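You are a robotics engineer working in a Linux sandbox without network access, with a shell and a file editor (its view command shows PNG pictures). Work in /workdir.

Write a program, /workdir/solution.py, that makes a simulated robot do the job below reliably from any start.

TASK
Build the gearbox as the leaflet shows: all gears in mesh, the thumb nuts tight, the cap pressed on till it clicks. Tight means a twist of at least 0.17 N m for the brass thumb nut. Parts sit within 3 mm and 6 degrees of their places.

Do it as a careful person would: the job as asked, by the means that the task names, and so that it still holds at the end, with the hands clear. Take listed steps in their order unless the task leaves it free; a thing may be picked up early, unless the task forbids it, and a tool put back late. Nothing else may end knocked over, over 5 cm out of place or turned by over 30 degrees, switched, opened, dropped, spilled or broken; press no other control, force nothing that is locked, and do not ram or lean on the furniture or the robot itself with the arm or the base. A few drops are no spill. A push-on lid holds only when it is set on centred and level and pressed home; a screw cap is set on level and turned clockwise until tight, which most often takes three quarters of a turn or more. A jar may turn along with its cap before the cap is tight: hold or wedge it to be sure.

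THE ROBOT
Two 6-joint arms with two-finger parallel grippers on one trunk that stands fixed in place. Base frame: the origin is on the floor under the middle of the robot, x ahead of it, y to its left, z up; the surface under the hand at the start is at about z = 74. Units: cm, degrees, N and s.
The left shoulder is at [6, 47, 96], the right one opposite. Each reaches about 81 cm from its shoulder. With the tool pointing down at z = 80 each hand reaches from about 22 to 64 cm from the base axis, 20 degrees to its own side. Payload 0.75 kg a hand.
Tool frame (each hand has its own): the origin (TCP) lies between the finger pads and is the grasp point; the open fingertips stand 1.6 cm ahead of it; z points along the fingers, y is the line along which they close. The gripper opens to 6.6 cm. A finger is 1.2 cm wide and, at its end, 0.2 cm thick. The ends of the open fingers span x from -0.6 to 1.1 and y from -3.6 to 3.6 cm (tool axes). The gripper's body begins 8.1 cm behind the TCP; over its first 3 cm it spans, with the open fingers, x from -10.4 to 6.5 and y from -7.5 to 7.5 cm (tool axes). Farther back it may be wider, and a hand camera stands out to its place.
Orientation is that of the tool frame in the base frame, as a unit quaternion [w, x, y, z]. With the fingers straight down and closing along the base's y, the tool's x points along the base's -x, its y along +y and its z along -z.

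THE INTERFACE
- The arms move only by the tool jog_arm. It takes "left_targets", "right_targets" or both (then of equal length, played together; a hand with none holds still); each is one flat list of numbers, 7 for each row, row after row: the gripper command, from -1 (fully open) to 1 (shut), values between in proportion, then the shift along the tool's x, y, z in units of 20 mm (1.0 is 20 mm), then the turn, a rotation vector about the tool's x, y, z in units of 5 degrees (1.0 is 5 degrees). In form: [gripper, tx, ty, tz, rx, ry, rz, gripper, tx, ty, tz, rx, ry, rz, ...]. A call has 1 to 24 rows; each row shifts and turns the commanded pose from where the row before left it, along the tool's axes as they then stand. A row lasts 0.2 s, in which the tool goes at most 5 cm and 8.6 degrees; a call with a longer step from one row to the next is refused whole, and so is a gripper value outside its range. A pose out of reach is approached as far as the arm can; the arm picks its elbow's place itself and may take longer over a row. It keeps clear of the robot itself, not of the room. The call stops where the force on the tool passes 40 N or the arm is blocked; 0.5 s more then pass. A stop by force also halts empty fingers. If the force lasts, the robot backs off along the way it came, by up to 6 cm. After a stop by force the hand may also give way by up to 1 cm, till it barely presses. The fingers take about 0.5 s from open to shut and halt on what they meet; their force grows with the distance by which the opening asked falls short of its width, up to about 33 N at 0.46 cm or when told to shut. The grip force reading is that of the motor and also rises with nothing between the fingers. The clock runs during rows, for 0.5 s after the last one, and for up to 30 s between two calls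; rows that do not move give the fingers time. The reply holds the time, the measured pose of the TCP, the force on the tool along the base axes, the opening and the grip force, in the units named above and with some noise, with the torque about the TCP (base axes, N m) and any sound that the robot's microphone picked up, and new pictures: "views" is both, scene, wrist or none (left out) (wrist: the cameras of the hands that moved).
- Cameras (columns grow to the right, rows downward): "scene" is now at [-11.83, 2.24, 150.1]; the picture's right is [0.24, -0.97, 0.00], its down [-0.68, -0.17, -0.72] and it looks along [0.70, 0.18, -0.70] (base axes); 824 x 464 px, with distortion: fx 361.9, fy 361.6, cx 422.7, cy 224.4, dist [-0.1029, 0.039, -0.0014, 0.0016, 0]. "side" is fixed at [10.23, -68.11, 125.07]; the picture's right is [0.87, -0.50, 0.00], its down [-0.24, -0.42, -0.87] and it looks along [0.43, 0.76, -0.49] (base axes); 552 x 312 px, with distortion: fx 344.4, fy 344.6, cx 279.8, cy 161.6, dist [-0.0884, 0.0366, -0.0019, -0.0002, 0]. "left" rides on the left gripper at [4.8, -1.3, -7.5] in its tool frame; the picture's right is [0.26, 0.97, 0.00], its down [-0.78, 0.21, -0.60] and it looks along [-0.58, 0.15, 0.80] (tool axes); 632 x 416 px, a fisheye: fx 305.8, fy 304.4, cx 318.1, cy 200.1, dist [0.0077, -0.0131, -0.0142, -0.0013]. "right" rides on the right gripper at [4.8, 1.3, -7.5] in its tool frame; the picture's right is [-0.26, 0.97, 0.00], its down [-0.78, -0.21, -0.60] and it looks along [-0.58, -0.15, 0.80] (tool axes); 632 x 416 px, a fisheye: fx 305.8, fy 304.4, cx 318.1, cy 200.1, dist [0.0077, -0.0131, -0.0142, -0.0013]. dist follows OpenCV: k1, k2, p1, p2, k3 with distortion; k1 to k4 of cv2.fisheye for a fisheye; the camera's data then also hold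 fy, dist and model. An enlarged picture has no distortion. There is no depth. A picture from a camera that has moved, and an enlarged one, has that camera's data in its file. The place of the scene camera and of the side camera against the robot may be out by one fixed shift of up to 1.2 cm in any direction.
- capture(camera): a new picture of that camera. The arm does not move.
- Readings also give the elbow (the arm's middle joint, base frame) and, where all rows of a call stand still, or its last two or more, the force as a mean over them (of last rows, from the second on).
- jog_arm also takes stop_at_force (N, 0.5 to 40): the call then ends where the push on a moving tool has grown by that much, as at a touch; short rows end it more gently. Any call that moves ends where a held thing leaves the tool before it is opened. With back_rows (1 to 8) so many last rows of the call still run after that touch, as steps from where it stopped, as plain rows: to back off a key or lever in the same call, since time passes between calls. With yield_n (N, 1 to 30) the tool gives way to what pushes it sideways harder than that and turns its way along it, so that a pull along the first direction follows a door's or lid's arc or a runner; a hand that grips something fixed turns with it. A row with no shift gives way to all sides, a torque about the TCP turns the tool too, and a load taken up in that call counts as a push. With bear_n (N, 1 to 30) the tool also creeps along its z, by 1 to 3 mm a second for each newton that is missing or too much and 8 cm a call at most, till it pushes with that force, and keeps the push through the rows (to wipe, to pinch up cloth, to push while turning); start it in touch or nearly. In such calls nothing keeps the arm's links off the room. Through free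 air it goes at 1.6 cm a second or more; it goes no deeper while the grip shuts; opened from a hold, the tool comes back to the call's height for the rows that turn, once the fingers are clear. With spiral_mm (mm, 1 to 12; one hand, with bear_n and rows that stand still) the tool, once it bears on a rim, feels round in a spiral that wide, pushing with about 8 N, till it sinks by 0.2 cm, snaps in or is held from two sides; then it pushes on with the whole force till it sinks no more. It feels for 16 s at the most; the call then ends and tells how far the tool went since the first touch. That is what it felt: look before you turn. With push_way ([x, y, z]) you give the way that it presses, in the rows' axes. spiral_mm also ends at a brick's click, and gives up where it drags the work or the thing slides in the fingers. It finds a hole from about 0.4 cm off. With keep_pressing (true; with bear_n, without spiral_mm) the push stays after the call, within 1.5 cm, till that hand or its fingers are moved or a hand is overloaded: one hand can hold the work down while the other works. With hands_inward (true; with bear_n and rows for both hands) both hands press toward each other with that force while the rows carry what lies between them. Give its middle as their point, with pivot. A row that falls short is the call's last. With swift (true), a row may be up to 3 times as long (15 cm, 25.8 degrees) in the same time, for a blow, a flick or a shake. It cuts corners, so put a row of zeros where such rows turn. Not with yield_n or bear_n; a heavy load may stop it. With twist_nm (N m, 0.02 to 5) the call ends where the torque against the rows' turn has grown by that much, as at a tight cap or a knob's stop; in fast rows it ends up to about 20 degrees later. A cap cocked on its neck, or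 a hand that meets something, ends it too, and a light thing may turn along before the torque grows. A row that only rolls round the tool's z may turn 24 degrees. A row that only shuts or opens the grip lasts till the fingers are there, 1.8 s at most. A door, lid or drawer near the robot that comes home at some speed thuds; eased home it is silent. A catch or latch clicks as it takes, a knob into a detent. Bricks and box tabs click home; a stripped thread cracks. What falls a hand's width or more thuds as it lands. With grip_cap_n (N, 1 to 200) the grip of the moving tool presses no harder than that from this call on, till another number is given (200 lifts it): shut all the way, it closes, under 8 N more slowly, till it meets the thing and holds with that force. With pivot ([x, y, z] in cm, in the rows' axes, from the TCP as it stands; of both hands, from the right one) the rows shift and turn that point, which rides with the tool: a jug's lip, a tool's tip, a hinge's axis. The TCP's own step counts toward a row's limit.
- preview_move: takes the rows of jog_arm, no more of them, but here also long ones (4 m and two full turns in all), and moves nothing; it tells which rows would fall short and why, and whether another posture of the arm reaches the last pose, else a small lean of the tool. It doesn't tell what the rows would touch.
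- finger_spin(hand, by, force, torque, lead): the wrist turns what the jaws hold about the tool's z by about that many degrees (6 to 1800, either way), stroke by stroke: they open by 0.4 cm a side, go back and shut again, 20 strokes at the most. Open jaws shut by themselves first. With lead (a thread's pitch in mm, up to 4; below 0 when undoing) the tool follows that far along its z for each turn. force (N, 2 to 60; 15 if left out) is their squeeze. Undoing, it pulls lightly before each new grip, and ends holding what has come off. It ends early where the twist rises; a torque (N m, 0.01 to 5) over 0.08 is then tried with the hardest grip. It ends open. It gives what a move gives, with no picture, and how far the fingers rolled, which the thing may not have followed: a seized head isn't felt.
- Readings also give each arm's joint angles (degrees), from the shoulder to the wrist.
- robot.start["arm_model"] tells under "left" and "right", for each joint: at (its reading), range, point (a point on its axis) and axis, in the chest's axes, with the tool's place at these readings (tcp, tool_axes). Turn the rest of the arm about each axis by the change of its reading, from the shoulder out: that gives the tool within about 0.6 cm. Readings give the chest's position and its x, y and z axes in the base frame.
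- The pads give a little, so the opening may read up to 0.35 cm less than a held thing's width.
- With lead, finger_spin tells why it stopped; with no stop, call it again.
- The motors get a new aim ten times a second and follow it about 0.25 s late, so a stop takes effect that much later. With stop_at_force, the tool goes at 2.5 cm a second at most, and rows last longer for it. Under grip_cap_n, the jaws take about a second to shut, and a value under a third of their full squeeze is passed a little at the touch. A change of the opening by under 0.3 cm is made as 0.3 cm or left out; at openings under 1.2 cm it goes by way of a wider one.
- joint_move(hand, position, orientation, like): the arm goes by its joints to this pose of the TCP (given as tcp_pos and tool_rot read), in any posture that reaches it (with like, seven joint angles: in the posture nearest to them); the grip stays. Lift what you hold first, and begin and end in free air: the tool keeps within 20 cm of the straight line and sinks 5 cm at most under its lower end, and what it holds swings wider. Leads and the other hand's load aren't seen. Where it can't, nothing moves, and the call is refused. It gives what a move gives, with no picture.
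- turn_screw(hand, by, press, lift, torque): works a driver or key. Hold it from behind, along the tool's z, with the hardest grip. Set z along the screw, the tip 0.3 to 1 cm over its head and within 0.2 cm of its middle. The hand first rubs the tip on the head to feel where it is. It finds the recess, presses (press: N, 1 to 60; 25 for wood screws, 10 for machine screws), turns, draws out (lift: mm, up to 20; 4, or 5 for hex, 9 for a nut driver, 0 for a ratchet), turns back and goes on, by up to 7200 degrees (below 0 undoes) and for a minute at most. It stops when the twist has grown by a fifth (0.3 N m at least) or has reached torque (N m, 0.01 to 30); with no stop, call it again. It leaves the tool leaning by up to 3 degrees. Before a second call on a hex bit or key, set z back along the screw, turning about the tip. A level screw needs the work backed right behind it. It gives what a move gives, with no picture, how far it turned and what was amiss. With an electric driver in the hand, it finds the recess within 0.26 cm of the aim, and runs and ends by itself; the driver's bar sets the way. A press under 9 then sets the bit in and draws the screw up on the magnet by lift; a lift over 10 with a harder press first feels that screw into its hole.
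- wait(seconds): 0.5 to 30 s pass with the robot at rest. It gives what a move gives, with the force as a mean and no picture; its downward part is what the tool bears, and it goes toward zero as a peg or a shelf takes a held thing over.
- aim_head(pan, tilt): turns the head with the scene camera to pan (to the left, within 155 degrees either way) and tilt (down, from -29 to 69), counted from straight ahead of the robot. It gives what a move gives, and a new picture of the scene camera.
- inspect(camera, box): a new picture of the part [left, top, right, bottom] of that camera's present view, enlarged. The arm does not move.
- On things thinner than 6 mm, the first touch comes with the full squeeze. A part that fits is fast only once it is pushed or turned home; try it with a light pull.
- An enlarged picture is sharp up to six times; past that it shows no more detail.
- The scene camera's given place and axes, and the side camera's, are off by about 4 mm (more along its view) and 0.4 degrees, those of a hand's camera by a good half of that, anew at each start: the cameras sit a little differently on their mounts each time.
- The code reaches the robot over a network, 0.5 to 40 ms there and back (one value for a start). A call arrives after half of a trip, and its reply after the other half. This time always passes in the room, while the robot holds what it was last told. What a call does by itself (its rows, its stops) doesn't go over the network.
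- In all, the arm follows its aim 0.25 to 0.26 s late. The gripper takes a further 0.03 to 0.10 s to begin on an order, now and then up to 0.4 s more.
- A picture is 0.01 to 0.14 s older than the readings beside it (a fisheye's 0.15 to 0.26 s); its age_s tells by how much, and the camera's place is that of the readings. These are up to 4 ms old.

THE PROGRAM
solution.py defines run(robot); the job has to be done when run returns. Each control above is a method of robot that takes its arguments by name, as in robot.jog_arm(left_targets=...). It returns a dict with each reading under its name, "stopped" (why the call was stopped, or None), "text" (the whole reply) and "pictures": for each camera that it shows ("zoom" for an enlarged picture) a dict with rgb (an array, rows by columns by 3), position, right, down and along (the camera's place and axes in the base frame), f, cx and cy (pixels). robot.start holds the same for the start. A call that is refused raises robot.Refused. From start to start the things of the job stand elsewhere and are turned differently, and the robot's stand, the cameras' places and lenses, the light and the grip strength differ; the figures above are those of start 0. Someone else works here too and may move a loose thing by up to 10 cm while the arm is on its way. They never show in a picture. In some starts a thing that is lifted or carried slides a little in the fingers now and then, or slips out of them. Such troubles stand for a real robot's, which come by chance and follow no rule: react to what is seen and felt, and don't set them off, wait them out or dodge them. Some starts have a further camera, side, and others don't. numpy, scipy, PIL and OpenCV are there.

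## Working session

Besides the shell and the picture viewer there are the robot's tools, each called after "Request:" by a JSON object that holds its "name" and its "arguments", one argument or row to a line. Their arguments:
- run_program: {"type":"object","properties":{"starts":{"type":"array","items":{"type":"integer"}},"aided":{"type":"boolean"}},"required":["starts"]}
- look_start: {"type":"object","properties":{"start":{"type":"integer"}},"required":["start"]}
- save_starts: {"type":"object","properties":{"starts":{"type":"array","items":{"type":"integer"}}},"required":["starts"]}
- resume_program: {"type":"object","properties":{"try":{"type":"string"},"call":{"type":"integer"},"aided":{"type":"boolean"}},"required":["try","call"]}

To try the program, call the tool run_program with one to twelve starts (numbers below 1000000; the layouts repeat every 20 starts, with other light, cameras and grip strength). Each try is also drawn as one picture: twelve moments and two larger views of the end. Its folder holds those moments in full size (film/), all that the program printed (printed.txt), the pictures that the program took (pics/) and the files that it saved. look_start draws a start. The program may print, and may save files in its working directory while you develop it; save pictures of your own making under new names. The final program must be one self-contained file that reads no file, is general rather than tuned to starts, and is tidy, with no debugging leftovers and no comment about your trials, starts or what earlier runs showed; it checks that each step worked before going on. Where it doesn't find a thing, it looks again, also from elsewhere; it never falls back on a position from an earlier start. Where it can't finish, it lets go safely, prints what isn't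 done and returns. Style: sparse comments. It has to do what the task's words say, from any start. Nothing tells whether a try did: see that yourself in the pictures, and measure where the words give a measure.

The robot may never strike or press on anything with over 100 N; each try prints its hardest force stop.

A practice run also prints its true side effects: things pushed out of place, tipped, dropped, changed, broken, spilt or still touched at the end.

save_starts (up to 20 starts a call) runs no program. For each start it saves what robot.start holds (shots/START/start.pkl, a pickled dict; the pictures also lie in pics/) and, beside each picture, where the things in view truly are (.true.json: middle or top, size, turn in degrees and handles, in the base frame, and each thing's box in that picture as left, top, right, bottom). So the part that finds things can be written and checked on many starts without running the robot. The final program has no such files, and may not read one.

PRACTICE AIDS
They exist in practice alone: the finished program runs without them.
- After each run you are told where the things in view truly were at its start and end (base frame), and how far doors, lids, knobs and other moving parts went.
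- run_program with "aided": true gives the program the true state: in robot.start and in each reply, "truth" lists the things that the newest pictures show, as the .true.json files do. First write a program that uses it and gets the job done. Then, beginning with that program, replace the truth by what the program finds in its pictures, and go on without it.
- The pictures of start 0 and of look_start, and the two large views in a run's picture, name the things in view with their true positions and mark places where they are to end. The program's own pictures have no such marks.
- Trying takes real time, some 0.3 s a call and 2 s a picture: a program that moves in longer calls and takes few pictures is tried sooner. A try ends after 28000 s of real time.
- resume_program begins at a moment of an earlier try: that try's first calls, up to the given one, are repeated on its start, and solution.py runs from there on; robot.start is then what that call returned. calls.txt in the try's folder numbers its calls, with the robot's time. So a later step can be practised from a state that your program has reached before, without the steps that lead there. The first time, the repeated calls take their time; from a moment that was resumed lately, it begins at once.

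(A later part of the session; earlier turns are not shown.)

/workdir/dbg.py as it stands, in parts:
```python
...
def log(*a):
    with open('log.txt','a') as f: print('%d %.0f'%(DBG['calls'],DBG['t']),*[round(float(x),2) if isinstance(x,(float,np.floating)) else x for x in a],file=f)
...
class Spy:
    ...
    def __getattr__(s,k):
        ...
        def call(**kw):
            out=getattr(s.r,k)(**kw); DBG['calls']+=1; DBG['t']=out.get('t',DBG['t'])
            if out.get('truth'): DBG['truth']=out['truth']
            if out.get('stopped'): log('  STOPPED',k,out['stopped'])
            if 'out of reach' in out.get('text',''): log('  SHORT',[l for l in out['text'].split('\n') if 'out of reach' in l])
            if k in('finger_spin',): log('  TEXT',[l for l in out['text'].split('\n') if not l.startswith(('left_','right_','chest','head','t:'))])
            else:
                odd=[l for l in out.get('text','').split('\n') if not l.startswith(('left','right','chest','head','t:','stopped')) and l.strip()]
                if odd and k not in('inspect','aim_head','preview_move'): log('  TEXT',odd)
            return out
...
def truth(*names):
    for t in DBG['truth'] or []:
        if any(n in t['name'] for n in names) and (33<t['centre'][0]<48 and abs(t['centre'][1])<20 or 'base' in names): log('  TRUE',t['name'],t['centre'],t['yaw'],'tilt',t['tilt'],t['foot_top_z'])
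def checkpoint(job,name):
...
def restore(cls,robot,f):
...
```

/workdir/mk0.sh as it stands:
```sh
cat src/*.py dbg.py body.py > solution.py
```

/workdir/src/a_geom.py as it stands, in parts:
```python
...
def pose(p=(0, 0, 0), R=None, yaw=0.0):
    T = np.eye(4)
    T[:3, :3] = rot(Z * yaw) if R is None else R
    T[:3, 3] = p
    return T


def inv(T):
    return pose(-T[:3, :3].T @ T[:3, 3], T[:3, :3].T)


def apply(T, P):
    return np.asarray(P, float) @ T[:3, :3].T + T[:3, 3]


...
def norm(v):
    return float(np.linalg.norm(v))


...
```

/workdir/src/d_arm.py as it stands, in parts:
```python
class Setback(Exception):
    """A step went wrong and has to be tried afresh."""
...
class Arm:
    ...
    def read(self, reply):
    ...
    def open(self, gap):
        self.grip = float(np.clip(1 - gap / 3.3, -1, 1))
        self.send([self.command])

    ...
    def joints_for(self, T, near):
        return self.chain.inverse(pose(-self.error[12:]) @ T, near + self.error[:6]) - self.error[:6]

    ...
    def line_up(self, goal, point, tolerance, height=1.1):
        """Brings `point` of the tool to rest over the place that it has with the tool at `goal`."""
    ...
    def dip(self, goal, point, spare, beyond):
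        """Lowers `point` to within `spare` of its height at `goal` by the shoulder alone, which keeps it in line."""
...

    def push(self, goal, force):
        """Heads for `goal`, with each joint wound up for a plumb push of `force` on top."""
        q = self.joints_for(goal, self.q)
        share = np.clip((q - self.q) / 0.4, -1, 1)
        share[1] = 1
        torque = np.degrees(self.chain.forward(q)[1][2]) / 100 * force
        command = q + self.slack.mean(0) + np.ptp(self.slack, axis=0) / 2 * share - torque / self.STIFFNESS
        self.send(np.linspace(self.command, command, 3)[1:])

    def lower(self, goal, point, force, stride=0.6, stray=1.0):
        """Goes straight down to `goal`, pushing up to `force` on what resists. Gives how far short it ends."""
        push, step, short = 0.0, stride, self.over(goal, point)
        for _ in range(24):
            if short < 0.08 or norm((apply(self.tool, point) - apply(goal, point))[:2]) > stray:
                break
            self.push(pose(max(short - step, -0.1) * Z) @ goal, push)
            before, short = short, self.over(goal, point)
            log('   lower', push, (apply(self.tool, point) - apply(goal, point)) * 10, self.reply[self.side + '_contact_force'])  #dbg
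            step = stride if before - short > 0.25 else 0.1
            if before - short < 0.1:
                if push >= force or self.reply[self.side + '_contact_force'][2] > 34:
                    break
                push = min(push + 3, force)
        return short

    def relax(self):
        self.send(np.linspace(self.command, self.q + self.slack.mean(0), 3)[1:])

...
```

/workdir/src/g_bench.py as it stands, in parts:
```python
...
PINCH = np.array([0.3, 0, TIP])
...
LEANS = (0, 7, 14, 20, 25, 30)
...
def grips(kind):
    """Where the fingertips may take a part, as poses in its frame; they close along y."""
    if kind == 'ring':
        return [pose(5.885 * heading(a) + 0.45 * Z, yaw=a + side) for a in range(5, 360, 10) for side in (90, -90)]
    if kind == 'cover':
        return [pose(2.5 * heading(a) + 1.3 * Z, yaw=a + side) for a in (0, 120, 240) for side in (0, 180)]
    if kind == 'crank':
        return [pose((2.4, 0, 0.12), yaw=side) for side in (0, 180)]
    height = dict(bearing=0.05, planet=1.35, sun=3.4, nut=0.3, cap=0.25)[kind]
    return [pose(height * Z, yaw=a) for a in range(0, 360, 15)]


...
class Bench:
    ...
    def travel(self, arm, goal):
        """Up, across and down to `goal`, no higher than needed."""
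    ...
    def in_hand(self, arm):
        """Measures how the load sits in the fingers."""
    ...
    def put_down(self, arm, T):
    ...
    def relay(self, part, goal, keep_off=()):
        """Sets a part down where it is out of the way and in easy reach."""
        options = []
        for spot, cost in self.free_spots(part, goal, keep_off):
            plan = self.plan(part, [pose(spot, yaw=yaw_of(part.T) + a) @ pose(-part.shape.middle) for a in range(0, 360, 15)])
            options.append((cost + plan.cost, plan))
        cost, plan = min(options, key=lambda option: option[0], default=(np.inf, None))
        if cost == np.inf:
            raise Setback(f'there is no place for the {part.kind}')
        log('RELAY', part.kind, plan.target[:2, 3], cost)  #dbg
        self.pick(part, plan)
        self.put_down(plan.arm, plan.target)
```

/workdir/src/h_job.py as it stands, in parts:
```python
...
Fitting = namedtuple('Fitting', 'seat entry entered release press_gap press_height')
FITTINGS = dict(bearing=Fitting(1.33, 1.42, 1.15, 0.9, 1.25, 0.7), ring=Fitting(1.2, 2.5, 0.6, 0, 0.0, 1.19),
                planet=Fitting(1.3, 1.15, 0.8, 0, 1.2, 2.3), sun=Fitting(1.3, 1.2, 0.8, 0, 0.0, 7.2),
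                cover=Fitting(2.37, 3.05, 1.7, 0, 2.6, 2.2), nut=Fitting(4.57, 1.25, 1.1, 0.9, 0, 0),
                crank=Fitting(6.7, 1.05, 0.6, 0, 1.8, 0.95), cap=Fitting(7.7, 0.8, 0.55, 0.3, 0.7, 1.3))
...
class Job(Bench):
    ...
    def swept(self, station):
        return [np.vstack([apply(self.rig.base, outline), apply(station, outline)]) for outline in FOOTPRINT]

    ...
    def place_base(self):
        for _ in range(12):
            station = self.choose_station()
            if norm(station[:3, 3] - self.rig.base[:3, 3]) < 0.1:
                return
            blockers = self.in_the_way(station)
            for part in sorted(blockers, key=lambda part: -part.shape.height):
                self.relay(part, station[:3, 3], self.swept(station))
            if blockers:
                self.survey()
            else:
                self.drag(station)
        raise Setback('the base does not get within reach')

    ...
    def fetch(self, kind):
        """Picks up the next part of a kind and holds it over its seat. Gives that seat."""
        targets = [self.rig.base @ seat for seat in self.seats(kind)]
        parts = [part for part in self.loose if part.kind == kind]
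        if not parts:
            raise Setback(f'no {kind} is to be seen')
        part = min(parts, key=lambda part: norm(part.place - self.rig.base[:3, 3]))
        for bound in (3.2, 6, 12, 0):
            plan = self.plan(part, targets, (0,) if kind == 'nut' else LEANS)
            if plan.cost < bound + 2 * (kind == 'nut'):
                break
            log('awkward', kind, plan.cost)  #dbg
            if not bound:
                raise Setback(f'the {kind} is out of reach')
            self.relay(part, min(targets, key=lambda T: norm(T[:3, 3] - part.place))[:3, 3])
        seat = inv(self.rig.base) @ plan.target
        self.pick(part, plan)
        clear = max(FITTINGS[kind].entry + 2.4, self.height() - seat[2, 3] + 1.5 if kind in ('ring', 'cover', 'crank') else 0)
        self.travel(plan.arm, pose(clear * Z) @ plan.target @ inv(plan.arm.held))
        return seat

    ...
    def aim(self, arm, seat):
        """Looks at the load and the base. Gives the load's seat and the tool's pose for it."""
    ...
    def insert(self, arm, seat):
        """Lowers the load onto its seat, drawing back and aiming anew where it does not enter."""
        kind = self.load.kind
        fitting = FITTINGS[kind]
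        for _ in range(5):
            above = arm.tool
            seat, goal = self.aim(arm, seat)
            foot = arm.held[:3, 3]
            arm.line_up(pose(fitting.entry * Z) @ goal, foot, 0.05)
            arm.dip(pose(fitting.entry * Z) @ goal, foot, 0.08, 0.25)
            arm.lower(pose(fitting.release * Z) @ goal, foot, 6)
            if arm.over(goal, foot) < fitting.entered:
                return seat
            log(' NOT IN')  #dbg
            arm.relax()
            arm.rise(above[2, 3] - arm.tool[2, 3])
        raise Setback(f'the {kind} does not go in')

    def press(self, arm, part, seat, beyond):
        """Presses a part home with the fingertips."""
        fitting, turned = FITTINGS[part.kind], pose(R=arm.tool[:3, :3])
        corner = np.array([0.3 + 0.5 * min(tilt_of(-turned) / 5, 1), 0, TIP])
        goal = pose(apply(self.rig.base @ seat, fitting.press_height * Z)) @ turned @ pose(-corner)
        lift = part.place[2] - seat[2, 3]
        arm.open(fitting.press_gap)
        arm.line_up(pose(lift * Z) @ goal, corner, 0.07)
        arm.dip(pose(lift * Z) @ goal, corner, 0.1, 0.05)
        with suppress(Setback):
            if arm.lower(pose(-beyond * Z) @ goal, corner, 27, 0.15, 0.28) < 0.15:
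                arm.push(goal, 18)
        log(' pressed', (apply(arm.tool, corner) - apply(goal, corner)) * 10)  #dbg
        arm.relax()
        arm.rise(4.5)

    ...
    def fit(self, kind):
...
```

Request:
{"name": "resume_program", "arguments": {
  "try": "024_start105",
  "call": 61,
  "aided": true
}}

```text
start 105: the program ran to its end; ended at 335 s after 273 calls; force stops 0; side effects: none; picture: runs/026_start105/film.png
truly, at the start (base frame, cm): gearbox base middle [46.5, 4.8, 76.9], turned -79.0 degrees; skate bearing middle [28.3, 2.7, 75.5], turned -100.0 degrees; skate bearing middle [27.3, -2.6, 75.5], turned -100.0 degrees; skate bearing middle [26.4, -7.9, 75.5], turned -100.0 degrees; skate bearing middle [25.4, -13.2, 75.5], turned -100.0 degrees; ring gear middle [49.1, 29.8, 74.6], turned 5.0 degrees; planet gear middle [27.0, 32.9, 75.1], turned -46.0 degrees; planet gear middle [26.5, 25.7, 75.1], turned -102.0 degrees; planet gear middle [26.7, 18.5, 75.1], turned -90.0 degrees; sun gear middle [35.4, 31.1, 77.6], turned 40.0 degrees; three-armed cover middle [43.0, -15.1, 75.1], turned 26.0 degrees; hand crank middle [34.3, 17.7, 75.7], turned -92.0 degrees; brass thumb nut middle [52.5, 18.7, 74.8], turned -65.0 degrees; brass thumb nut middle [28.8, 9.0, 74.8], turned 90.0 degrees; brass thumb nut middle [34.0, 10.5, 74.8], turned -117.0 degrees; shaft cap middle [54.3, -9.7, 74.7], turned 152.0 degrees
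truly, at the end (base frame, cm): gearbox base middle [39.8, 1.3, 76.9], turned -79.0 degrees; skate bearing middle [38.9, -3.5, 75.7], turned -148.0 degrees; skate bearing middle [37.6, 2.6, 75.7], turned -138.0 degrees; skate bearing middle [43.6, 0.6, 75.8], turned -52.0 degrees; skate bearing middle [40.0, -0.1, 75.7], turned 134.0 degrees; ring gear middle [49.1, 29.8, 74.6], turned 5.0 degrees; planet gear middle [27.0, 32.9, 75.1], turned -46.0 degrees; planet gear middle [26.5, 25.7, 75.1], turned -102.0 degrees; planet gear middle [26.7, 18.5, 75.1], turned -90.0 degrees; sun gear middle [35.4, 31.1, 77.6], turned 40.0 degrees; three-armed cover middle [43.0, -15.1, 75.1], turned 26.0 degrees; hand crank middle [34.3, 17.7, 75.7], turned -92.0 degrees; brass thumb nut middle [52.5, 18.7, 74.8], turned -65.0 degrees; brass thumb nut middle [28.8, 9.0, 74.8], turned 90.0 degrees; brass thumb nut middle [34.0, 10.5, 74.8], turned -117.0 degrees; shaft cap middle [54.3, -9.7, 74.7], turned 152.0 degrees
```

```bash
cd /workdir; grep -v "   line\| travel\| base 0\| gap \| spot" runs/026_start105/log.txt | awk '!/TRUE skate/ || !seen[$5$6$7$8$9]++' | cut -c1-130
```

```text
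61 0 PICK bearing [27.92  2.4  75.3 ] cost 0.44 right lean 7.0 stretch 51.98 52.99
73 89  dip [-0.79 -0.21 -0.76]
78 94  hand bearing 0.73 2.1 [-0.03 -0.01 -0.02 -0.25  0.05 -0.4 ]
86 100  dip [ 0.18 -0.29 -2.88]
87 101    lower 0.0 [ 0.86  0.04 -1.15] [8.3, 9.9, 11.7]
92 105  measure bearing 0.83 [ 0.02  0.02  0.84 -0.55  0.22 -0.  ]
92 105   TRUE skate bearing [38.9, -3.4, 76.6] -148.0 tilt 1 [76.2, 77.0]
99 112  dip [-0.08 -0.81 -0.05]
100 113    lower 0.0 [ 0.05 -0.72  6.83] [6.4, 9.7, 12.9]
101 114    lower 3.0 [-0.05 -0.79  6.83] [-4.4, -7.9, 11.2]
102 115    lower 6.0 [-0.03 -0.75  6.87] [-8.0, -11.1, 13.8]
103 116    lower 9.0 [ 0.14 -0.64  6.65] [1.9, 2.6, 18.7]
104 117    lower 12.0 [-0.09 -0.7   6.07] [0.7, 1.6, 19.5]
105 118    lower 15.0 [-0.04 -0.77  4.68] [0.3, 2.4, 20.3]
106 118    lower 15.0 [-0.07 -0.96  2.75] [-3.3, -4.7, 20.8]
107 120    lower 15.0 [-0.02 -0.95  0.28] [-5.6, -8.7, 20.4]
108 120  pressed [ 0.02 -0.96 -0.85]
112 123  measure bearing 0.86 [ 0.02  0.02 -0.08 -0.36  0.4  -0.  ]
112 123   TRUE skate bearing [38.9, -3.4, 75.7] -148.0 tilt 2 [75.3, 76.0]
112 123 PICK bearing [26.98 -2.91 75.3 ] cost 0.54 left lean 7.0 stretch 52.04 53.59
124 140  dip [ 0.13 -0.13 -0.9 ]
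129 144  hand bearing 0.73 2.07 [-0.04  0.02 -0.05  0.25 -0.08  0.41]
139 152  dip [ 0.85  1.19 -0.64]
140 153    lower 0.0 [ 0.71 -0.32 -0.15] [2.7, -4.7, 8.8]
145 157  measure bearing 0.46 [ 0.05  0.02  0.92 -0.27  0.31 -0.  ]
145 157   TRUE skate bearing [37.8, 2.8, 76.8] -136.0 tilt 15 [76.2, 77.5]
151 163  dip [ 0.17 -2.38 -0.16]
152 164    lower 0.0 [-0.4  -3.13  6.31] [9.1, -16.4, 8.0]
152 164  pressed [-0.4  -3.13  6.81]
156 167  measure bearing 0.55 [ 0.01 -0.02  0.79  0.41  0.13  0.  ]
156 167   TRUE skate bearing [37.7, 2.7, 76.5] -138.0 tilt 5 [76.0, 77.0]
164 174  dip [ 0.72 -0.09  0.07]
165 175    lower 0.0 [1.24 0.38 5.99] [8.8, -11.3, 10.1]
166 176    lower 0.0 [1.33 0.24 5.85] [7.2, -8.3, 12.2]
167 177    lower 3.0 [1.35 0.32 5.66] [7.3, -9.7, 14.0]
168 178    lower 6.0 [1.3  0.28 5.53] [-2.4, 4.8, 13.0]
169 178    lower 9.0 [1.06 0.33 5.35] [4.9, -6.6, 16.7]
170 180    lower 12.0 [0.89 0.41 4.63] [2.4, -2.3, 16.4]
171 180    lower 15.0 [0.88 0.55 3.4 ] [0.2, 1.0, 18.0]
172 181    lower 15.0 [0.83 0.5  2.12] [-6.2, 9.1, 16.2]
173 182    lower 15.0 [0.89 0.47 1.24] [-4.5, 7.6, 19.9]
174 183    lower 18.0 [ 0.75 -0.06 -1.22] [2.6, -3.7, 22.7]
175 184  pressed [ 0.73 -0.09 -1.22]
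179 187  measure bearing 0.76 [ 0.01 -0.05 -0.09  1.15  0.37 -0.  ]
179 187   TRUE skate bearing [37.7, 2.7, 75.7] -138.0 tilt 2 [75.3, 76.1]
179 187 PICK bearing [26.06 -8.23 75.3 ] cost 0.85 left lean 20.0 stretch 53.12 52.67
191 198  dip [-1.02 -0.15 -0.55]
196 203  hand bearing 0.83 2.07 [ 0.01  0.02 -0.05  0.3  -0.03 -0.24]
208 213  dip [ 0.96  0.01 -1.99]
209 214    lower 0.0 [ 2.16 -2.04  2.01] [2.5, -0.8, 7.0]
210 215    lower 0.0 [ 1.69 -2.39  1.02] [2.9, -3.4, 6.3]
211 216    lower 3.0 [ 1.33 -2.07 -1.  ] [7.1, -7.8, 8.9]
216 220  measure bearing 0.47 [ 0.01 -0.    0.95  0.09 -0.01 -0.  ]
216 220   TRUE skate bearing [38.9, -3.5, 75.7] -148.0 tilt 2 [75.3, 76.0]
216 220   TRUE skate bearing [37.7, 2.6, 75.7] -139.0 tilt 2 [75.3, 76.1]
216 220   TRUE skate bearing [43.6, 0.6, 76.7] -53.0 tilt 10 [76.1, 77.2]
226 228  dip [ 1.03 -0.67  0.06]
227 229    lower 0.0 [ 1.45 -1.7   8.87] [4.8, -4.7, 4.1]
228 230    lower 3.0 [ 1.7  -2.24  8.33] [5.5, -7.1, 7.0]
228 230  pressed [ 1.7  -2.24  8.83]
232 233  measure bearing 0.45 [ 0.01  0.    0.95  0.02 -0.04 -0.  ]
232 233   TRUE skate bearing [43.6, 0.6, 76.6] -53.0 tilt 13 [76.0, 77.3]
238 239  dip [-0.26 -0.62 -0.16]
239 240    lower 0.0 [ 1.69 -2.47  8.81] [8.1, -9.5, 8.4]
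239 240  pressed [ 1.69 -2.47  8.81]
243 243  measure bearing 0.45 [0.01 0.   0.94 0.05 0.05 0.  ]
243 243   TRUE skate bearing [43.6, 0.6, 76.6] -52.0 tilt 13 [76.0, 77.3]
249 249  dip [ 0.   -0.22  0.33]
250 250    lower 0.0 [ 0.58 -1.91 10.26] [4.0, -5.4, 6.2]
251 251    lower 3.0 [ 1.16 -2.5   9.77] [1.4, -1.5, 8.4]
252 252    lower 6.0 [-0.03 -0.55  8.82] [-5.3, 5.8, 8.2]
253 253    lower 9.0 [-0.13 -0.2   8.18] [-3.0, 3.1, 14.0]
254 254    lower 12.0 [-0.16 -0.24  7.89] [-1.7, 2.0, 17.0]
255 255    lower 15.0 [-0.16 -0.23  7.8 ] [2.2, -2.2, 19.9]
256 256    lower 18.0 [ 0.07 -0.5   7.45] [-2.5, 1.9, 21.7]
257 257    lower 21.0 [ 0.11 -0.69  7.11] [2.8, -3.0, 24.6]
258 258    lower 24.0 [ 0.01 -0.53  6.91] [3.7, -3.8, 26.1]
259 259    lower 27.0 [-0.39 -0.65  6.03] [1.2, -1.3, 27.7]
259 259  pressed [-0.39 -0.65  5.03]
263 262  measure bearing 0.7 [-0.    0.01  0.57 -0.4   0.27  0.  ]
263 262   TRUE skate bearing [37.7, 2.6, 75.7] -138.0 tilt 2 [75.3, 76.1]
263 262   TRUE skate bearing [43.6, 0.6, 76.3] -52.0 tilt 5 [75.8, 76.7]
266 266  dip [ 0.34 -0.5   0.3 ]
267 267    lower 0.0 [ 1.28 -1.45  7.  ] [7.2, -8.7, 8.6]
268 268    lower 0.0 [ 1.22 -1.48  7.01] [3.9, -4.8, 6.5]
269 269    lower 3.0 [ 1.18 -1.43  7.07] [7.0, -8.4, 8.8]
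270 270    lower 6.0 [ 1.11 -1.39  6.97] [7.6, -9.1, 10.9]
271 271    lower 9.0 [ 0.93 -0.98  5.93] [1.0, -1.8, 13.0]
272 272    lower 9.0 [ 0.45 -0.23  5.95] [1.5, -0.1, 14.5]
273 272    lower 12.0 [ 0.51 -0.29  5.72] [-1.8, 4.1, 16.6]
274 274    lower 15.0 [ 0.42 -0.26  5.03] [0.0, 1.4, 18.8]
275 274    lower 18.0 [ 0.25 -0.1   4.32] [7.9, -8.9, 20.0]
276 275    lower 21.0 [ 0.03 -0.17  3.51] [-2.4, 2.3, 22.1]
277 276    lower 24.0 [-0.01 -0.17  3.22] [-1.6, 3.5, 24.2]
278 277    lower 27.0 [ 0.08 -0.33  3.02] [-0.3, 1.1, 27.4]
278 277  pressed [ 0.08 -0.33  1.02]
282 280  measure bearing 0.69 [ 0.    0.    0.13 -0.22  0.25  0.  ]
282 280   TRUE skate bearing [43.6, 0.7, 75.8] -52.0 tilt 4 [75.4, 76.3]
282 280 PICK bearing [ 25.14 -13.54  75.3 ] cost 1.67 right lean 20.0 stretch 35.62 54.25
288 293  dip [0.55 0.71 0.82]
293 300  hand bearing 0.76 2.07 [-0.08 -0.02 -0.03  0.04 -0.51  0.04]
302 307  dip [ 0.37  0.32 -2.74]
303 308    lower 0.0 [ 1.84  0.15 -1.  ] [2.5, 5.3, 12.9]
308 312  measure bearing 0.79 [-0.03  0.03  0.99 -1.41 -0.47  0.  ]
308 312   TRUE skate bearing [37.6, 2.6, 75.7] -138.0 tilt 2 [75.3, 76.1]
308 312   TRUE skate bearing [43.6, 0.6, 75.8] -52.0 tilt 4 [75.4, 76.3]
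308 312   TRUE skate bearing [40.0, -0.1, 76.7] 134.0 tilt 1 [76.3, 77.1]
319 322  dip [-0.05 -0.1  -0.24]
320 323    lower 0.0 [0.7  1.15 8.74] [1.6, 7.2, 10.0]
321 324    lower 3.0 [1.44 0.84 7.97] [-6.2, -7.9, 11.2]
322 324    lower 6.0 [1.47 0.71 7.7 ] [4.8, 9.4, 15.5]
323 326    lower 9.0 [1.1  1.19 7.21] [-1.0, -1.3, 14.4]
324 326    lower 12.0 [0.7  0.78 6.35] [2.2, 5.9, 17.4]
325 327    lower 15.0 [0.08 0.69 5.42] [-2.3, -2.2, 20.3]
326 328    lower 18.0 [0.33 0.86 4.28] [-4.5, -5.3, 21.4]
327 329    lower 18.0 [0.14 0.83 2.31] [-6.1, -8.4, 21.3]
328 330    lower 18.0 [0.25 0.96 1.73] [2.2, 4.4, 22.6]
329 331    lower 21.0 [ 0.13  0.9  -0.49] [1.8, 4.7, 23.8]
330 332  pressed [ 0.17  0.93 -0.8 ]
334 335  measure bearing 0.83 [ 0.01  0.01  0.01  0.3   0.59 -0.  ]
334 335   TRUE skate bearing [40.0, -0.1, 75.7] 134.0 tilt 4 [75.2, 76.1]
334 335 awkward ring 3.24
334 335 SETBACK there is no place for the ring
```

```bash
cd /workdir; python - <<'EOF'
s=open('src/d_arm.py').read()
s=s.replace('''    def push(self, goal, force):
        """Heads for `goal`, with each joint wound up for a plumb push of `force` on top."""
        q = self.joints_for(goal, self.q)
''','''    def push(self, goal, point, force):
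        """Shifts `point` toward its place at `goal`, with each joint wound up for a plumb push of `force` on top."""
        q = self.joints_for(pose(apply(goal, point) - apply(self.tool, point)) @ self.tool, self.q)
''')
s=s.replace("self.push(pose(max(short - step, -0.1) * Z) @ goal, push)","self.push(pose(max(short - step, -0.1) * Z) @ goal, point, push)")
open('src/d_arm.py','w').write(s)
s=open('src/h_job.py').read()
s=s.replace("arm.push(goal, 18)","arm.push(goal, corner, 18)")
s=s.replace("Fitting(1.33, 1.42, 1.15, 0.9,","Fitting(1.33, 1.42, 1.1, 0.55,")
s=s.replace("arm.lower(pose(fitting.release * Z) @ goal, foot, 6)","arm.lower(pose(fitting.release * Z) @ goal, foot, 9 if fitting.release else 6, 0.3 if fitting.release else 0.6)")
i=s.index("        for bound in (3.2"); j=s.index("        seat = inv(self.rig.base) @ plan.target")
s=s[:i]+'''        goal = min(targets, key=lambda T: norm(T[:3, 3] - part.place))[:3, 3]
        for bound in (3.5, 7, 12, np.inf):
            plan = self.plan(part, targets, (0,) if kind == 'nut' else LEANS)
            log('plan', kind, plan.cost)  #dbg
            if plan.cost < bound + 2 * (kind in ('nut', 'ring')) or bound == np.inf or not self.relay(part, goal):
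                break
        if plan.cost > 15:
            raise Setback(f'the {kind} is out of reach')
'''+s[j:]
s=s.replace("                self.relay(part, station[:3, 3], self.swept(station))\n","                if not self.relay(part, station[:3, 3], self.swept(station)):\n                    raise Setback(f'there is no place for the {part.kind}')\n")
open('src/h_job.py','w').write(s)
s=open('src/g_bench.py').read()
s=s.replace('''            raise Setback(f'there is no place for the {part.kind}')
''','''            return False
''')
s=s.replace("        self.put_down(plan.arm, plan.target)\n","        self.put_down(plan.arm, plan.target)\n        return True\n")
open('src/g_bench.py','w').write(s)
EOF
cat > body.py <<'EOF'
def run(robot):
    robot=Spy(robot); job=restore(Job,robot,'/workdir/runs/026_start105/cp_0334_bearing.pkl')
    try:
        for kind in ['ring']+['planet']*3+['sun','cover']:
            job.fit(kind); checkpoint(job,kind)
    except Setback as e: log('SETBACK',e)
EOF
sh mk0.sh
```

```text
(no output)
```

Request:
{"name": "resume_program", "arguments": {
  "try": "026_start105",
  "call": 334,
  "aided": true
}}

```text
start 105: the program ran to its end; ended at 607 s after 256 calls; force stops 2, the hardest at 43 N; side effects: gb sun is still touched; picture: runs/027_start105/film.png
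truly, at the start (base frame, cm): gearbox base middle [46.5, 4.8, 76.9], turned -79.0 degrees; skate bearing middle [28.3, 2.7, 75.5], turned -100.0 degrees; skate bearing middle [27.3, -2.6, 75.5], turned -100.0 degrees; skate bearing middle [26.4, -7.9, 75.5], turned -100.0 degrees; skate bearing middle [25.4, -13.2, 75.5], turned -100.0 degrees; ring gear middle [49.1, 29.8, 74.6], turned 5.0 degrees; planet gear middle [27.0, 32.9, 75.1], turned -46.0 degrees; planet gear middle [26.5, 25.7, 75.1], turned -102.0 degrees; planet gear middle [26.7, 18.5, 75.1], turned -90.0 degrees; sun gear middle [35.4, 31.1, 77.6], turned 40.0 degrees; three-armed cover middle [43.0, -15.1, 75.1], turned 26.0 degrees; hand crank middle [34.3, 17.7, 75.7], turned -92.0 degrees; brass thumb nut middle [52.5, 18.7, 74.8], turned -65.0 degrees; brass thumb nut middle [28.8, 9.0, 74.8], turned 90.0 degrees; brass thumb nut middle [34.0, 10.5, 74.8], turned -117.0 degrees; shaft cap middle [54.3, -9.7, 74.7], turned 152.0 degrees
truly, at the end (base frame, cm): gearbox base middle [40.1, 1.7, 76.9], turned -76.0 degrees; skate bearing middle [39.4, -3.1, 75.7], turned -145.0 degrees; skate bearing middle [37.9, 2.9, 75.7], turned -135.0 degrees; skate bearing middle [43.9, 1.2, 75.7], turned -49.0 degrees; skate bearing middle [40.4, 0.3, 75.7], turned 137.0 degrees; ring gear middle [40.4, 0.3, 75.8], turned -76.0 degrees; planet gear middle [39.4, -3.2, 76.5], turned -3.0 degrees; planet gear middle [43.9, 1.2, 76.5], turned -63.0 degrees; planet gear middle [37.9, 2.9, 76.5], turned -153.0 degrees; sun gear middle [40.4, 0.2, 78.9], turned 17.0 degrees; three-armed cover middle [41.3, -0.7, 77.6], turned 44.0 degrees; hand crank middle [34.3, 17.7, 75.7], turned -92.0 degrees;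 brass thumb nut middle [52.5, 18.7, 74.8], turned -65.0 degrees; brass thumb nut middle [28.8, 9.0, 74.8], turned 90.0 degrees; brass thumb nut middle [34.0, 10.5, 74.8], turned -117.0 degrees; shaft cap middle [54.3, -9.7, 74.7], turned 152.0 degrees
```

```bash
cd /workdir; grep -v "   line\| travel" runs/027_start105/log.txt | awk '!/TRUE / || !seen[$5$6$7$8$9]++' | cut -c1-130
```

```text
334 0 plan ring 3.24
334 0 PICK ring [48.69 29.49 74.1 ] cost 3.24 left lean 14.0 stretch 40.66 50.49
338 344  spot ring 0.85 [ 0.12  0.12  0.05  0.06  0.02 -0.1 ]
340 346  dip [ 1.4  -0.18  1.04]
341 347  gap 1.32 [1.82 0.09 0.47]
345 352  hand ring 0.85 1.32 [ 0.08 -0.06  0.   -0.39 -0.47 -1.2 ]
347 353  base 0.65 [ 0.   -0.03 -0.04]
357 362  dip [-1.15  1.36 -4.12]
358 363    lower 0.0 [ 0.96 -0.24 14.72] [-7.8, 11.7, 3.0]
359 364    lower 0.0 [ 1.6  -0.16  7.38] [-1.2, 4.0, 2.4]
360 365    lower 0.0 [ 0.81 -0.05  1.89] [-1.0, -0.9, 4.4]
361 366    lower 0.0 [ 0.82 -0.02  0.37] [-2.8, 4.8, 6.0]
366 369  base 0.65 [ 0.02  0.01 -0.14]
366 369  measure ring 0.87 [ 0.    0.03  0.1  -0.08  0.05  1.18]
366 369   TRUE skate bearing [38.9, -3.5, 75.7] -148.0 tilt 2 [75.3, 76.0]
366 369   TRUE skate bearing [37.6, 2.6, 75.7] -138.0 tilt 2 [75.3, 76.1]
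366 369   TRUE skate bearing [43.6, 0.6, 75.8] -52.0 tilt 4 [75.4, 76.3]
366 369   TRUE skate bearing [40.0, -0.1, 75.7] 134.0 tilt 4 [75.2, 76.1]
366 369   TRUE ring gear [40.1, -0.1, 75.8] -78.0 tilt 0 [75.2, 76.4]
366 369 plan planet 0.47
366 369 PICK planet [26.31 18.13 74.1 ] cost 0.47 left lean 7.0 stretch 34.02 52.28
369 376  spot planet 0.73 [ 0.09  0.09  0.01  0.03  0.01 -0.07]
378 383  dip [ 0.69 -0.06 -0.11]
379 385  gap 2.1 [ 0.15 -0.35 -0.41]
383 389  hand planet 0.59 2.1 [ 0.03 -0.04  0.05 -0.13 -0.06 -0.05]
385 390  base 0.65 [-0.03 -0.    0.1 ]
385 390  measure ring 0.82 [ 0.   -0.   -0.02 -0.03  0.07 -0.05]
393 397  dip [-1.22  0.23 -0.72]
394 398    lower 0.0 [ 0.78 -2.34  7.33] [-1.4, 1.0, 3.7]
395 399    lower 0.0 [ 0.96 -2.73  4.97] [2.4, -5.0, 11.0]
396 400    lower 0.0 [ 0.8  -2.65  4.86] [6.8, -12.5, 8.6]
397 401    lower 3.0 [ 0.78 -2.55  4.65] [7.4, -10.3, 12.6]
398 402    lower 6.0 [-0.34 -0.01 -0.19] [7.8, -10.9, 11.4]
403 406  base 0.53 [-0.01  0.09  0.01]
403 406  measure planet 0.7 [-0.   -0.02  0.05  0.33  1.29  0.6 ]
403 406   TRUE planet gear [37.6, 2.6, 76.5] -157.0 tilt 2 [75.2, 77.7]
403 406 plan planet 0.85
403 406 PICK planet [26.08 25.38 74.1 ] cost 0.85 left lean 20.0 stretch 26.0 52.76
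406 411  spot planet 0.64 [ 0.17  0.16  0.02  0.01  0.02 -0.  ]
412 416  dip [ 1.25 -0.13  0.12]
413 417  gap 2.1 [ 1.15  0.02 -0.12]
417 422  hand planet 0.57 2.1 [ 0.    0.04  0.03  0.1  -0.08  0.07]
419 422  base 0.55 [-0.02  0.01  0.04]
419 422  measure ring 0.8 [-0.06  0.05 -0.03  0.3  -0.15 -0.8 ]
425 429  dip [-0.79  0.12 -2.29]
426 430    lower 0.0 [-0.29  0.11  3.82] [-10.2, 11.3, 6.0]
427 430    lower 0.0 [ 0.26 -0.34  3.37] [-8.1, 9.1, 9.2]
428 431    lower 3.0 [ 0.68 -1.24  3.01] [2.6, -4.5, 10.0]
429 432    lower 6.0 [ 0.5  -0.85  0.  ] [6.1, -8.4, 15.3]
434 436  base 0.61 [ 0.01 -0.03 -0.42]
434 436  measure planet 0.62 [ 0.02 -0.01  0.07  1.03  0.24  0.46]
434 436   TRUE planet gear [43.6, 0.6, 76.5] -65.0 tilt 3 [75.2, 77.8]
434 436 plan planet 0.89
434 436 PICK planet [26.62 32.56 74.1 ] cost 0.89 left lean 20.0 stretch 21.8 53.16
437 443  spot planet 0.64 [ 0.22  0.21  0.04 -0.    0.01 -0.33]
444 448  dip [ 0.59  1.03 -0.32]
445 450  gap 2.04 [ 0.07  1.7  -0.66]
449 455  hand planet 0.6 2.04 [-0.19  0.06  0.1   0.11 -0.01  0.12]
451 456  base 0.61 [-0.05  0.02  0.08]
451 456  measure ring 0.84 [ 0.04 -0.02 -0.01 -0.31  0.09 -0.4 ]
461 465  dip [-0.1   1.15 -1.56]
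462 466    lower 0.0 [0.6  0.4  4.53] [-8.4, 13.7, 3.3]
463 467    lower 0.0 [ 0.84 -0.56  1.31] [-0.8, 0.6, 5.2]
464 468    lower 0.0 [ 1.17 -0.73  0.46] [4.5, -7.8, 10.6]
469 472  base 0.57 [ 0.03 -0.04  0.3 ]
469 472  measure planet 0.75 [ 0.02 -0.01  0.08  0.33  0.17  0.29]
469 472   TRUE planet gear [38.9, -3.5, 76.5] -3.0 tilt 0 [75.3, 77.6]
469 472   TRUE planet gear [43.6, 0.6, 76.5] -64.0 tilt 3 [75.2, 77.8]
469 472   TRUE planet gear [37.6, 2.6, 76.5] -155.0 tilt 2 [75.2, 77.7]
469 472 plan sun 0.31
469 472 PICK sun [34.92 30.75 74.1 ] cost 0.31 left lean 14.0 stretch 28.27 53.26
472 478  spot sun 0.76 [ 0.18  0.15  0.03  0.07 -0.08 -0.19]
474 480  dip [ 1.04 -1.24  0.96]
475 482  gap 1.76 [ 0.34 -0.95  0.3 ]
479 486  hand sun 0.66 1.76 [ 0.01  0.01  0.01 -0.28 -0.11 -0.14]
481 487  base 0.52 [ 0.  -0.  -0.1]
481 487  measure planet 0.77 [-0.01  0.   -0.   -0.13  0.16  1.82]
481 487  measure planet 0.75 [-0.    0.01 -0.    1.07 -0.3  -0.14]
481 487  measure planet 0.71 [ 0.01 -0.01 -0.    0.07  0.16 -0.01]
489 496  dip [-0.49  1.13 -1.66]
490 497    lower 0.0 [-0.33  0.52  3.61] [-9.0, 12.4, 2.4]
491 498    lower 0.0 [ 0.26 -0.08  1.21] [-11.1, 15.9, 4.8]
492 499    lower 0.0 [ 0.26 -0.08  1.21] [-1.9, 2.9, 7.3]
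493 500    lower 3.0 [ 0.25 -0.07  1.03] [0.7, -0.8, 7.2]
494 501    lower 6.0 [ 0.3 -0.   0.4] [-3.5, 4.2, 9.9]
499 504  base 0.51 [ 0.03 -0.02 -0.14]
499 504  measure sun 0.71 [-0.01  0.06  0.06  0.73  1.08  0.3 ]
499 504   TRUE sun gear [40.1, -0.1, 78.9] 12.0 tilt 1 [75.2, 82.6]
499 504 plan cover 0.69
499 504 PICK cover [ 42.07 -14.14  74.1 ] cost 0.69 right lean 14.0 stretch 44.1 52.56
503 515  spot cover 0.78 [ 0.02  0.07 -0.08  0.01  0.01 -0.16]
512 523  dip [ 1.57  1.68 -0.17]
513 524  gap 1.51 [ 0.84  0.83 -1.04]
517 528  hand cover 0.73 1.51 [ 0.03  0.03 -0.03  0.01 -0.    0.58]
519 529  base 0.48 [-0.05 -0.   -0.39]
522 533  dip [-0.37  0.45 -0.28]
523 534    lower 0.0 [ 1.96  2.35 30.04] [0.8, 0.5, 8.0]
524 535    lower 3.0 [-0.92  0.17 23.89] [1.9, 2.2, 4.5]
525 536    lower 3.0 [-0.43 -0.5  13.76] [-5.1, -8.2, 2.3]
526 537    lower 3.0 [-0.52 -0.93  3.87] [-3.1, -6.9, 3.6]
527 538    lower 3.0 [-0.27 -0.03  1.57] [-7.0, -13.3, 10.3]
528 539    lower 3.0 [-0.2  -0.01  1.63] [-4.1, -6.4, 8.0]
529 540    lower 6.0 [-0.07  0.1   1.46] [-7.6, -12.0, 10.6]
534 544  base 0.5 [ 0.   -0.03  0.03]
534 544  measure cover 0.74 [0.05 0.   0.18 0.38 0.28 0.35]
534 544   TRUE three-armed cover [40.9, -1.1, 77.6] 41.0 tilt 0 [76.5, 78.7]
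544 555  dip [ 0.57 -0.13 -0.53]
545 556    lower 0.0 [0.77 0.45 0.64] [-0.2, -0.8, 7.4]
546 558  pressed [1.36 0.66 0.77]
550 561  base 0.47 [0.37 0.42 2.93]
550 561  measure cover 0.61 [ 0.02 -0.04  0.27  0.48  1.17  0.47]
550 561   TRUE three-armed cover [41.4, -0.6, 77.6] 44.0 tilt 0 [76.5, 78.7]
553 567  dip [ 0.76  1.   -0.13]
554 568    lower 0.0 [0.68 1.01 1.37] [2.4, 4.9, 5.7]
555 569    lower 0.0 [0.73 1.01 1.29] [-6.5, -9.2, 7.5]
556 570    lower 3.0 [0.78 1.39 1.05] [-1.2, -2.3, 12.5]
557 570    lower 6.0 [0.87 1.52 0.96] [6.4, 10.9, 17.0]
558 572    lower 9.0 [0.85 1.44 0.95] [5.8, 10.5, 19.4]
559 572    lower 12.0 [0.94 1.5  0.79] [6.2, 10.3, 23.7]
560 573  pressed [0.87 1.76 0.54]
564 577  base 0.47 [ 0.04 -0.02  0.25]
564 577  measure cover 0.72 [ 0.04 -0.05  0.22  0.46  0.97  0.34]
567 583  dip [-0.28 -0.03 -0.83]
568 584    lower 0.0 [0.01 0.41 2.29] [-12.0, -18.2, 7.4]
569 585    lower 3.0 [0.04 0.78 2.22] [2.0, 5.1, 14.0]
570 586    lower 6.0 [0.18 0.94 2.06] [6.4, 10.0, 17.5]
571 587    lower 9.0 [0.24 0.98 2.05] [-5.6, -7.4, 18.2]
572 588    lower 12.0 [0.13 0.69 2.05] [-7.1, -9.8, 17.7]
573 589    lower 15.0 [0.14 0.63 2.07] [-7.2, -9.5, 19.1]
574 590    lower 18.0 [0.16 0.8  1.93] [-6.3, -7.0, 25.2]
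575 591    lower 21.0 [0.1  0.77 1.87] [-10.9, -16.7, 27.8]
576 592    lower 24.0 [0.17 1.1  1.61] [-4.5, -4.8, 32.4]
577 593   STOPPED jog_arm stopped in row 2 (right hand): the force on the tool passed its limit at 43 N (the readings are from aft
577 593   TEXT ['stops so far: 1, the hardest at 43 N']
577 593  pressed [0.25 1.04 1.31]
578 594   TEXT ['stops so far: 1, the hardest at 43 N']
579 595   TEXT ['stops so far: 1, the hardest at 43 N']
580 596   TEXT ['stops so far: 1, the hardest at 43 N']
581 596  base 0.49 [ 0.01 -0.01  0.13]
581 596  measure cover 0.79 [ 0.05 -0.05  0.18  0.41  0.8   0.25]
582 601   TEXT ['stops so far: 1, the hardest at 43 N']
583 602   TEXT ['stops so far: 1, the hardest at 43 N']
584 603   TEXT ['stops so far: 1, the hardest at 43 N']
585 604   TEXT ['stops so far: 1, the hardest at 43 N']
586 604   TEXT ['stops so far: 1, the hardest at 43 N']
587 605   TEXT ['stops so far: 1, the hardest at 43 N']
588 606   TEXT ['stops so far: 1, the hardest at 43 N']
589 606   TEXT ['stops so far: 1, the hardest at 43 N']
590 608   STOPPED jog_arm stopped in row 1 (right hand): the force on the tool passed its limit at 40 N (the readings are from aft
590 608   TEXT ['stops so far: 2, the hardest at 43 N']
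590 608 SETBACK stopped in row 1 (right hand): the force on the tool passed its limit at 40 N (the readings are from after the sto
```

```bash
cd /workdir
python - <<'EOF'
s=open('src/h_job.py').read()
s=s.replace("Fitting(2.37, 3.05, 1.7, 0, 2.6, 2.2), nut=Fitting(4.57, 1.25, 1.1, 0.9, 0, 0)","Fitting(2.5, 2.95, 1.6, 0, 3.0, 2.2), nut=Fitting(4.7, 1.15, 1.1, 0.8, 0, 0)")
s=s.replace("        arm.open(fitting.press_gap)\n","        arm.open(fitting.press_gap)\n        self.travel(arm, pose(max(lift + 2.5, 4.5 * (part.kind == 'cover')) * Z) @ goal)\n")
open('src/h_job.py','w').write(s)
s=open('src/g_bench.py').read()
s=s.replace('''    height = dict(bearing=0.05, planet=1.35, sun=3.4, nut=0.3, cap=0.25)[kind]
    return [pose(height * Z, yaw=a) for a in range(0, 360, 15)]''','''    height = dict(bearing=0.05, planet=1.35, sun=3.4, nut=0.25, cap=0.25)[kind]
    return [pose(yaw=a) @ pose((-PINCH[0] * (kind == 'nut'), 0, height)) for a in range(0, 360, 15)]''')
open('src/g_bench.py','w').write(s)
s=open('dbg.py').read()
s=s.replace("'t:','stopped')) and l.strip()]","'t:','stopped','stops so')) and l.strip()]")
s=s.replace("if not l.startswith(('left_','right_','chest','head','t:'))])","if not l.startswith(('left_','right_','chest','head','t:','stops so'))])")
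s=s.replace("if any(n in t['name'] for n in names) and","if any(n in t['name'].split() for n in names) and")
open('dbg.py','w').write(s)
EOF
cat > body.py <<'EOF'
def run(robot):
    robot=Spy(robot); job=restore(Job,robot,'/workdir/runs/027_start105/cp_0499_sun.pkl')
    try:
        job.fit('cover'); checkpoint(job,'cover')
        seat=job.fetch('nut'); arm=job.busy
        seat,goal=job.aim(arm,seat); foot=arm.held[:3,3]; log('held',foot)
        arm.line_up(pose(1.15*Z)@goal,foot,.05)
        arm.dip(pose(1.15*Z)@goal,foot,.08,.25)
        arm.lower(goal,foot,3,.3)
        job.in_hand(arm); truth('nut'); arm.relax()
        job.extra=(seat,goal); checkpoint(job,'nut_on')
        for by in (180,360,720,1800):
            arm.read(robot.finger_spin(hand=arm.side,by=by,lead=1.0,force=15,torque=0.22))
            log('after',(apply(arm.tool,foot)-apply(goal,foot))*10,arm.gap,arm.q,arm.reply[arm.side+'_wrist_torque'])
            robot.capture(camera=arm.side); truth('nut','base')
    except Setback as e: log('SETBACK',e)
EOF
sh mk0.sh
```

```text
(no output)
```

Request:
{"name": "resume_program", "arguments": {
  "try": "027_start105",
  "call": 499,
  "aided": true
}}

```text
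start 105: the program ran to its end; ended at 743 s after 65 calls; force stops 0; side effects: gb spider is still touched; picture: runs/028_start105/film.png
truly, at the start (base frame, cm): gearbox base middle [46.5, 4.8, 76.9], turned -79.0 degrees; skate bearing middle [28.3, 2.7, 75.5], turned -100.0 degrees; skate bearing middle [27.3, -2.6, 75.5], turned -100.0 degrees; skate bearing middle [26.4, -7.9, 75.5], turned -100.0 degrees; skate bearing middle [25.4, -13.2, 75.5], turned -100.0 degrees; ring gear middle [49.1, 29.8, 74.6], turned 5.0 degrees; planet gear middle [27.0, 32.9, 75.1], turned -46.0 degrees; planet gear middle [26.5, 25.7, 75.1], turned -102.0 degrees; planet gear middle [26.7, 18.5, 75.1], turned -90.0 degrees; sun gear middle [35.4, 31.1, 77.6], turned 40.0 degrees; three-armed cover middle [43.0, -15.1, 75.1], turned 26.0 degrees; hand crank middle [34.3, 17.7, 75.7], turned -92.0 degrees; brass thumb nut middle [52.5, 18.7, 74.8], turned -65.0 degrees; brass thumb nut middle [28.8, 9.0, 74.8], turned 90.0 degrees; brass thumb nut middle [34.0, 10.5, 74.8], turned -117.0 degrees; shaft cap middle [54.3, -9.7, 74.7], turned 152.0 degrees
truly, at the end (base frame, cm): gearbox base middle [40.7, 0.6, 76.9], turned -77.0 degrees; skate bearing middle [39.9, -4.2, 75.7], turned -147.0 degrees; skate bearing middle [44.5, 0.0, 75.7], turned -51.0 degrees; ring gear middle [41.0, -0.8, 75.8], turned -78.0 degrees; planet gear middle [39.9, -4.2, 76.5], turned -5.0 degrees; planet gear middle [44.5, 0.0, 76.5], turned -65.0 degrees; planet gear middle [38.6, 1.9, 76.5], turned -155.0 degrees; sun gear middle [41.0, -0.9, 78.9], turned 15.0 degrees; three-armed cover middle [41.9, -1.7, 77.6], turned 44.0 degrees; hand crank middle [30.2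, 24.3, 75.7], turned -106.0 degrees; brass thumb nut middle [52.5, 18.7, 74.8], turned -65.0 degrees; brass thumb nut middle [28.8, 9.0, 74.8], turned 90.0 degrees; brass thumb nut middle [42.2, 3.2, 80.1], turned 93.0 degrees; shaft cap middle [54.3, -9.7, 74.7], turned 152.0 degrees; bearing stand middle [26.4, -5.1, 74.8], turned -99.0 degrees; gearbox leaflet middle [69.7, -1.4, 87.3], turned -89.0 degrees
```

```bash
cd /workdir; grep -v "   line\| travel" runs/028_start105/log.txt | awk '!/TRUE / || !seen[$5$6$7$8$9$10$11]++' | cut -c1-330
```

```text
499 0 plan cover 0.59
499 0 PICK cover [ 42.07 -14.14  74.1 ] cost 0.59 right lean 14.0 stretch 44.1 52.57
503 513  spot cover 0.77 [ 0.02  0.07 -0.07  0.02  0.01 -0.12]
505 515  dip [0.71 1.43 1.98]
506 516  gap 1.51 [-0.03  1.55  1.29]
510 520  hand cover 0.74 1.51 [ 0.06  0.01  0.01 -0.11 -0.09  0.5 ]
512 521  base 0.48 [-0.02 -0.   -0.31]
515 527  dip [ 0.47  0.31 -0.1 ]
516 528    lower 0.0 [ 0.38  0.41 24.16] [0.3, -0.2, 3.7]
517 529    lower 0.0 [ 0.27  0.47 19.02] [1.3, 0.0, 3.4]
518 530    lower 0.0 [ 0.42  0.61 14.36] [0.7, 1.3, 3.8]
519 530    lower 0.0 [0.31 0.59 8.64] [1.3, 1.3, 4.6]
520 531    lower 0.0 [0.05 0.11 1.83] [-1.1, -2.7, 4.1]
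521 532    lower 0.0 [0.42 0.61 0.84] [-4.1, -7.2, 6.3]
522 533    lower 3.0 [ 0.73  0.66 -0.34] [-1.9, -2.9, 9.9]
527 537  base 0.5 [0.01 0.02 0.09]
527 537  measure cover 0.69 [ 0.05 -0.02  0.06  0.57  0.52  0.32]
527 537   TRUE three-armed cover [40.9, -1.0, 77.6] 41.0 tilt 0 [76.5, 78.7]
527 537 plan nut 1.22
527 537 PICK nut [33.56 10.19 74.1 ] cost 1.22 left lean 0.0 stretch 45.94 55.86
531 549  spot nut 0.52 [ 0.07  0.06  0.    0.02 -0.01  0.  ]
538 555  dip [ 0.64 -0.49 -0.43]
539 556  gap 2.24 [ 0.09 -0.62 -0.56]
543 559  hand nut 0.58 2.24 [ 0.04 -0.    0.03 -0.19  0.34 -0.18]
545 560  base 0.48 [-0.01  0.02  0.1 ]
545 560 held [ 0.08 -0.    1.81]
550 566  dip [-0.24  0.79 -1.91]
551 567    lower 0.0 [-0.53  0.54  6.04] [-15.6, 20.1, 3.2]
552 568    lower 0.0 [-0.35  0.55  5.9 ] [-3.2, 4.0, 9.4]
553 569    lower 3.0 [-0.36  0.47  5.9 ] [-10.4, 12.7, 7.2]
555 569  hand nut 0.63 2.24 [-0.02  0.01 -0.01 -0.79 -1.1  -0.02]
555 569   TRUE brass thumb nut [41.3, 4.0, 80.1] -152.0 tilt 0 [79.3, 80.9]
557 628   STOPPED finger_spin the force on the tool changed by as much as was asked; the commanded pose is now the measured one
557 628   TEXT ['stopped: the force on the tool changed by as much as was asked; the commanded pose is now the measured one', 'fingers rolled: 122.0', 'strokes: 4']
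557 628 after [-0.86 -0.74 -0.78] 6.58 [  53.22   54.61   51.2    -5.51   76.09 -175.18] [-0.23, -0.07, -0.01]
558 628   TEXT ['taken']
558 628   TRUE gearbox base [39.9, 1.2, 76.9] -77.0 tilt 0 [74.0, 79.8]
558 628   TRUE brass thumb nut [52.5, 18.7, 74.8] -65.0 tilt 0 [74.0, 75.6]
558 628   TRUE brass thumb nut [28.8, 9.0, 74.8] 90.0 tilt 0 [74.0, 75.6]
558 628   TRUE brass thumb nut [41.4, 3.9, 80.1] 89.0 tilt 0 [79.3, 80.9]
559 658   STOPPED finger_spin the arm has no room for the strokes
559 658   TEXT ['fingers rolled: 3.0', 'strokes: 3', 'stopped: the arm has no room for the strokes']
559 658 after [ 0.02  3.98 -1.37] 2.16 [  53.28   53.97   52.61   -6.62   75.52 -175.28] [0.17, 0.16, 0.12]
560 658   TEXT ['taken']
560 658   TRUE gearbox base [39.9, 1.4, 76.9] -78.0 tilt 0 [74.0, 79.8]
560 658   TRUE brass thumb nut [41.5, 4.0, 80.1] 87.0 tilt 0 [79.3, 80.9]
561 692   STOPPED finger_spin the arm has no room for the strokes
561 692   TEXT ['fingers rolled: 3.0', 'strokes: 3', 'stopped: the arm has no room for the strokes']
561 692 after [1.49 4.47 1.88] 2.27 [  53.38   53.25   53.38   -7.31   74.89 -175.21] [-0.07, 0.13, 0.06]
562 692   TEXT ['taken']
562 692   TRUE gearbox base [40.0, 1.4, 76.9] -82.0 tilt 0 [74.0, 79.8]
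562 692   TRUE brass thumb nut [41.8, 4.0, 80.1] 84.0 tilt 0 [79.3, 80.9]
563 743   STOPPED finger_spin the grip shut on nothing
563 743   TEXT ['fingers rolled: 1.0', 'strokes: 1', 'stopped: the grip shut on nothing']
563 743 after [  5.98   4.52 -11.74] 3.78 [  53.76   55.59   51.65   -9.3    74.79 -176.2 ] [-0.06, -0.03, -0.33]
564 743   TEXT ['taken']
564 743   TRUE gearbox base [40.7, 0.6, 76.9] -77.0 tilt 0 [74.0, 79.8]
564 743   TRUE brass thumb nut [42.2, 3.2, 80.1] 93.0 tilt 0 [79.3, 80.9]
```

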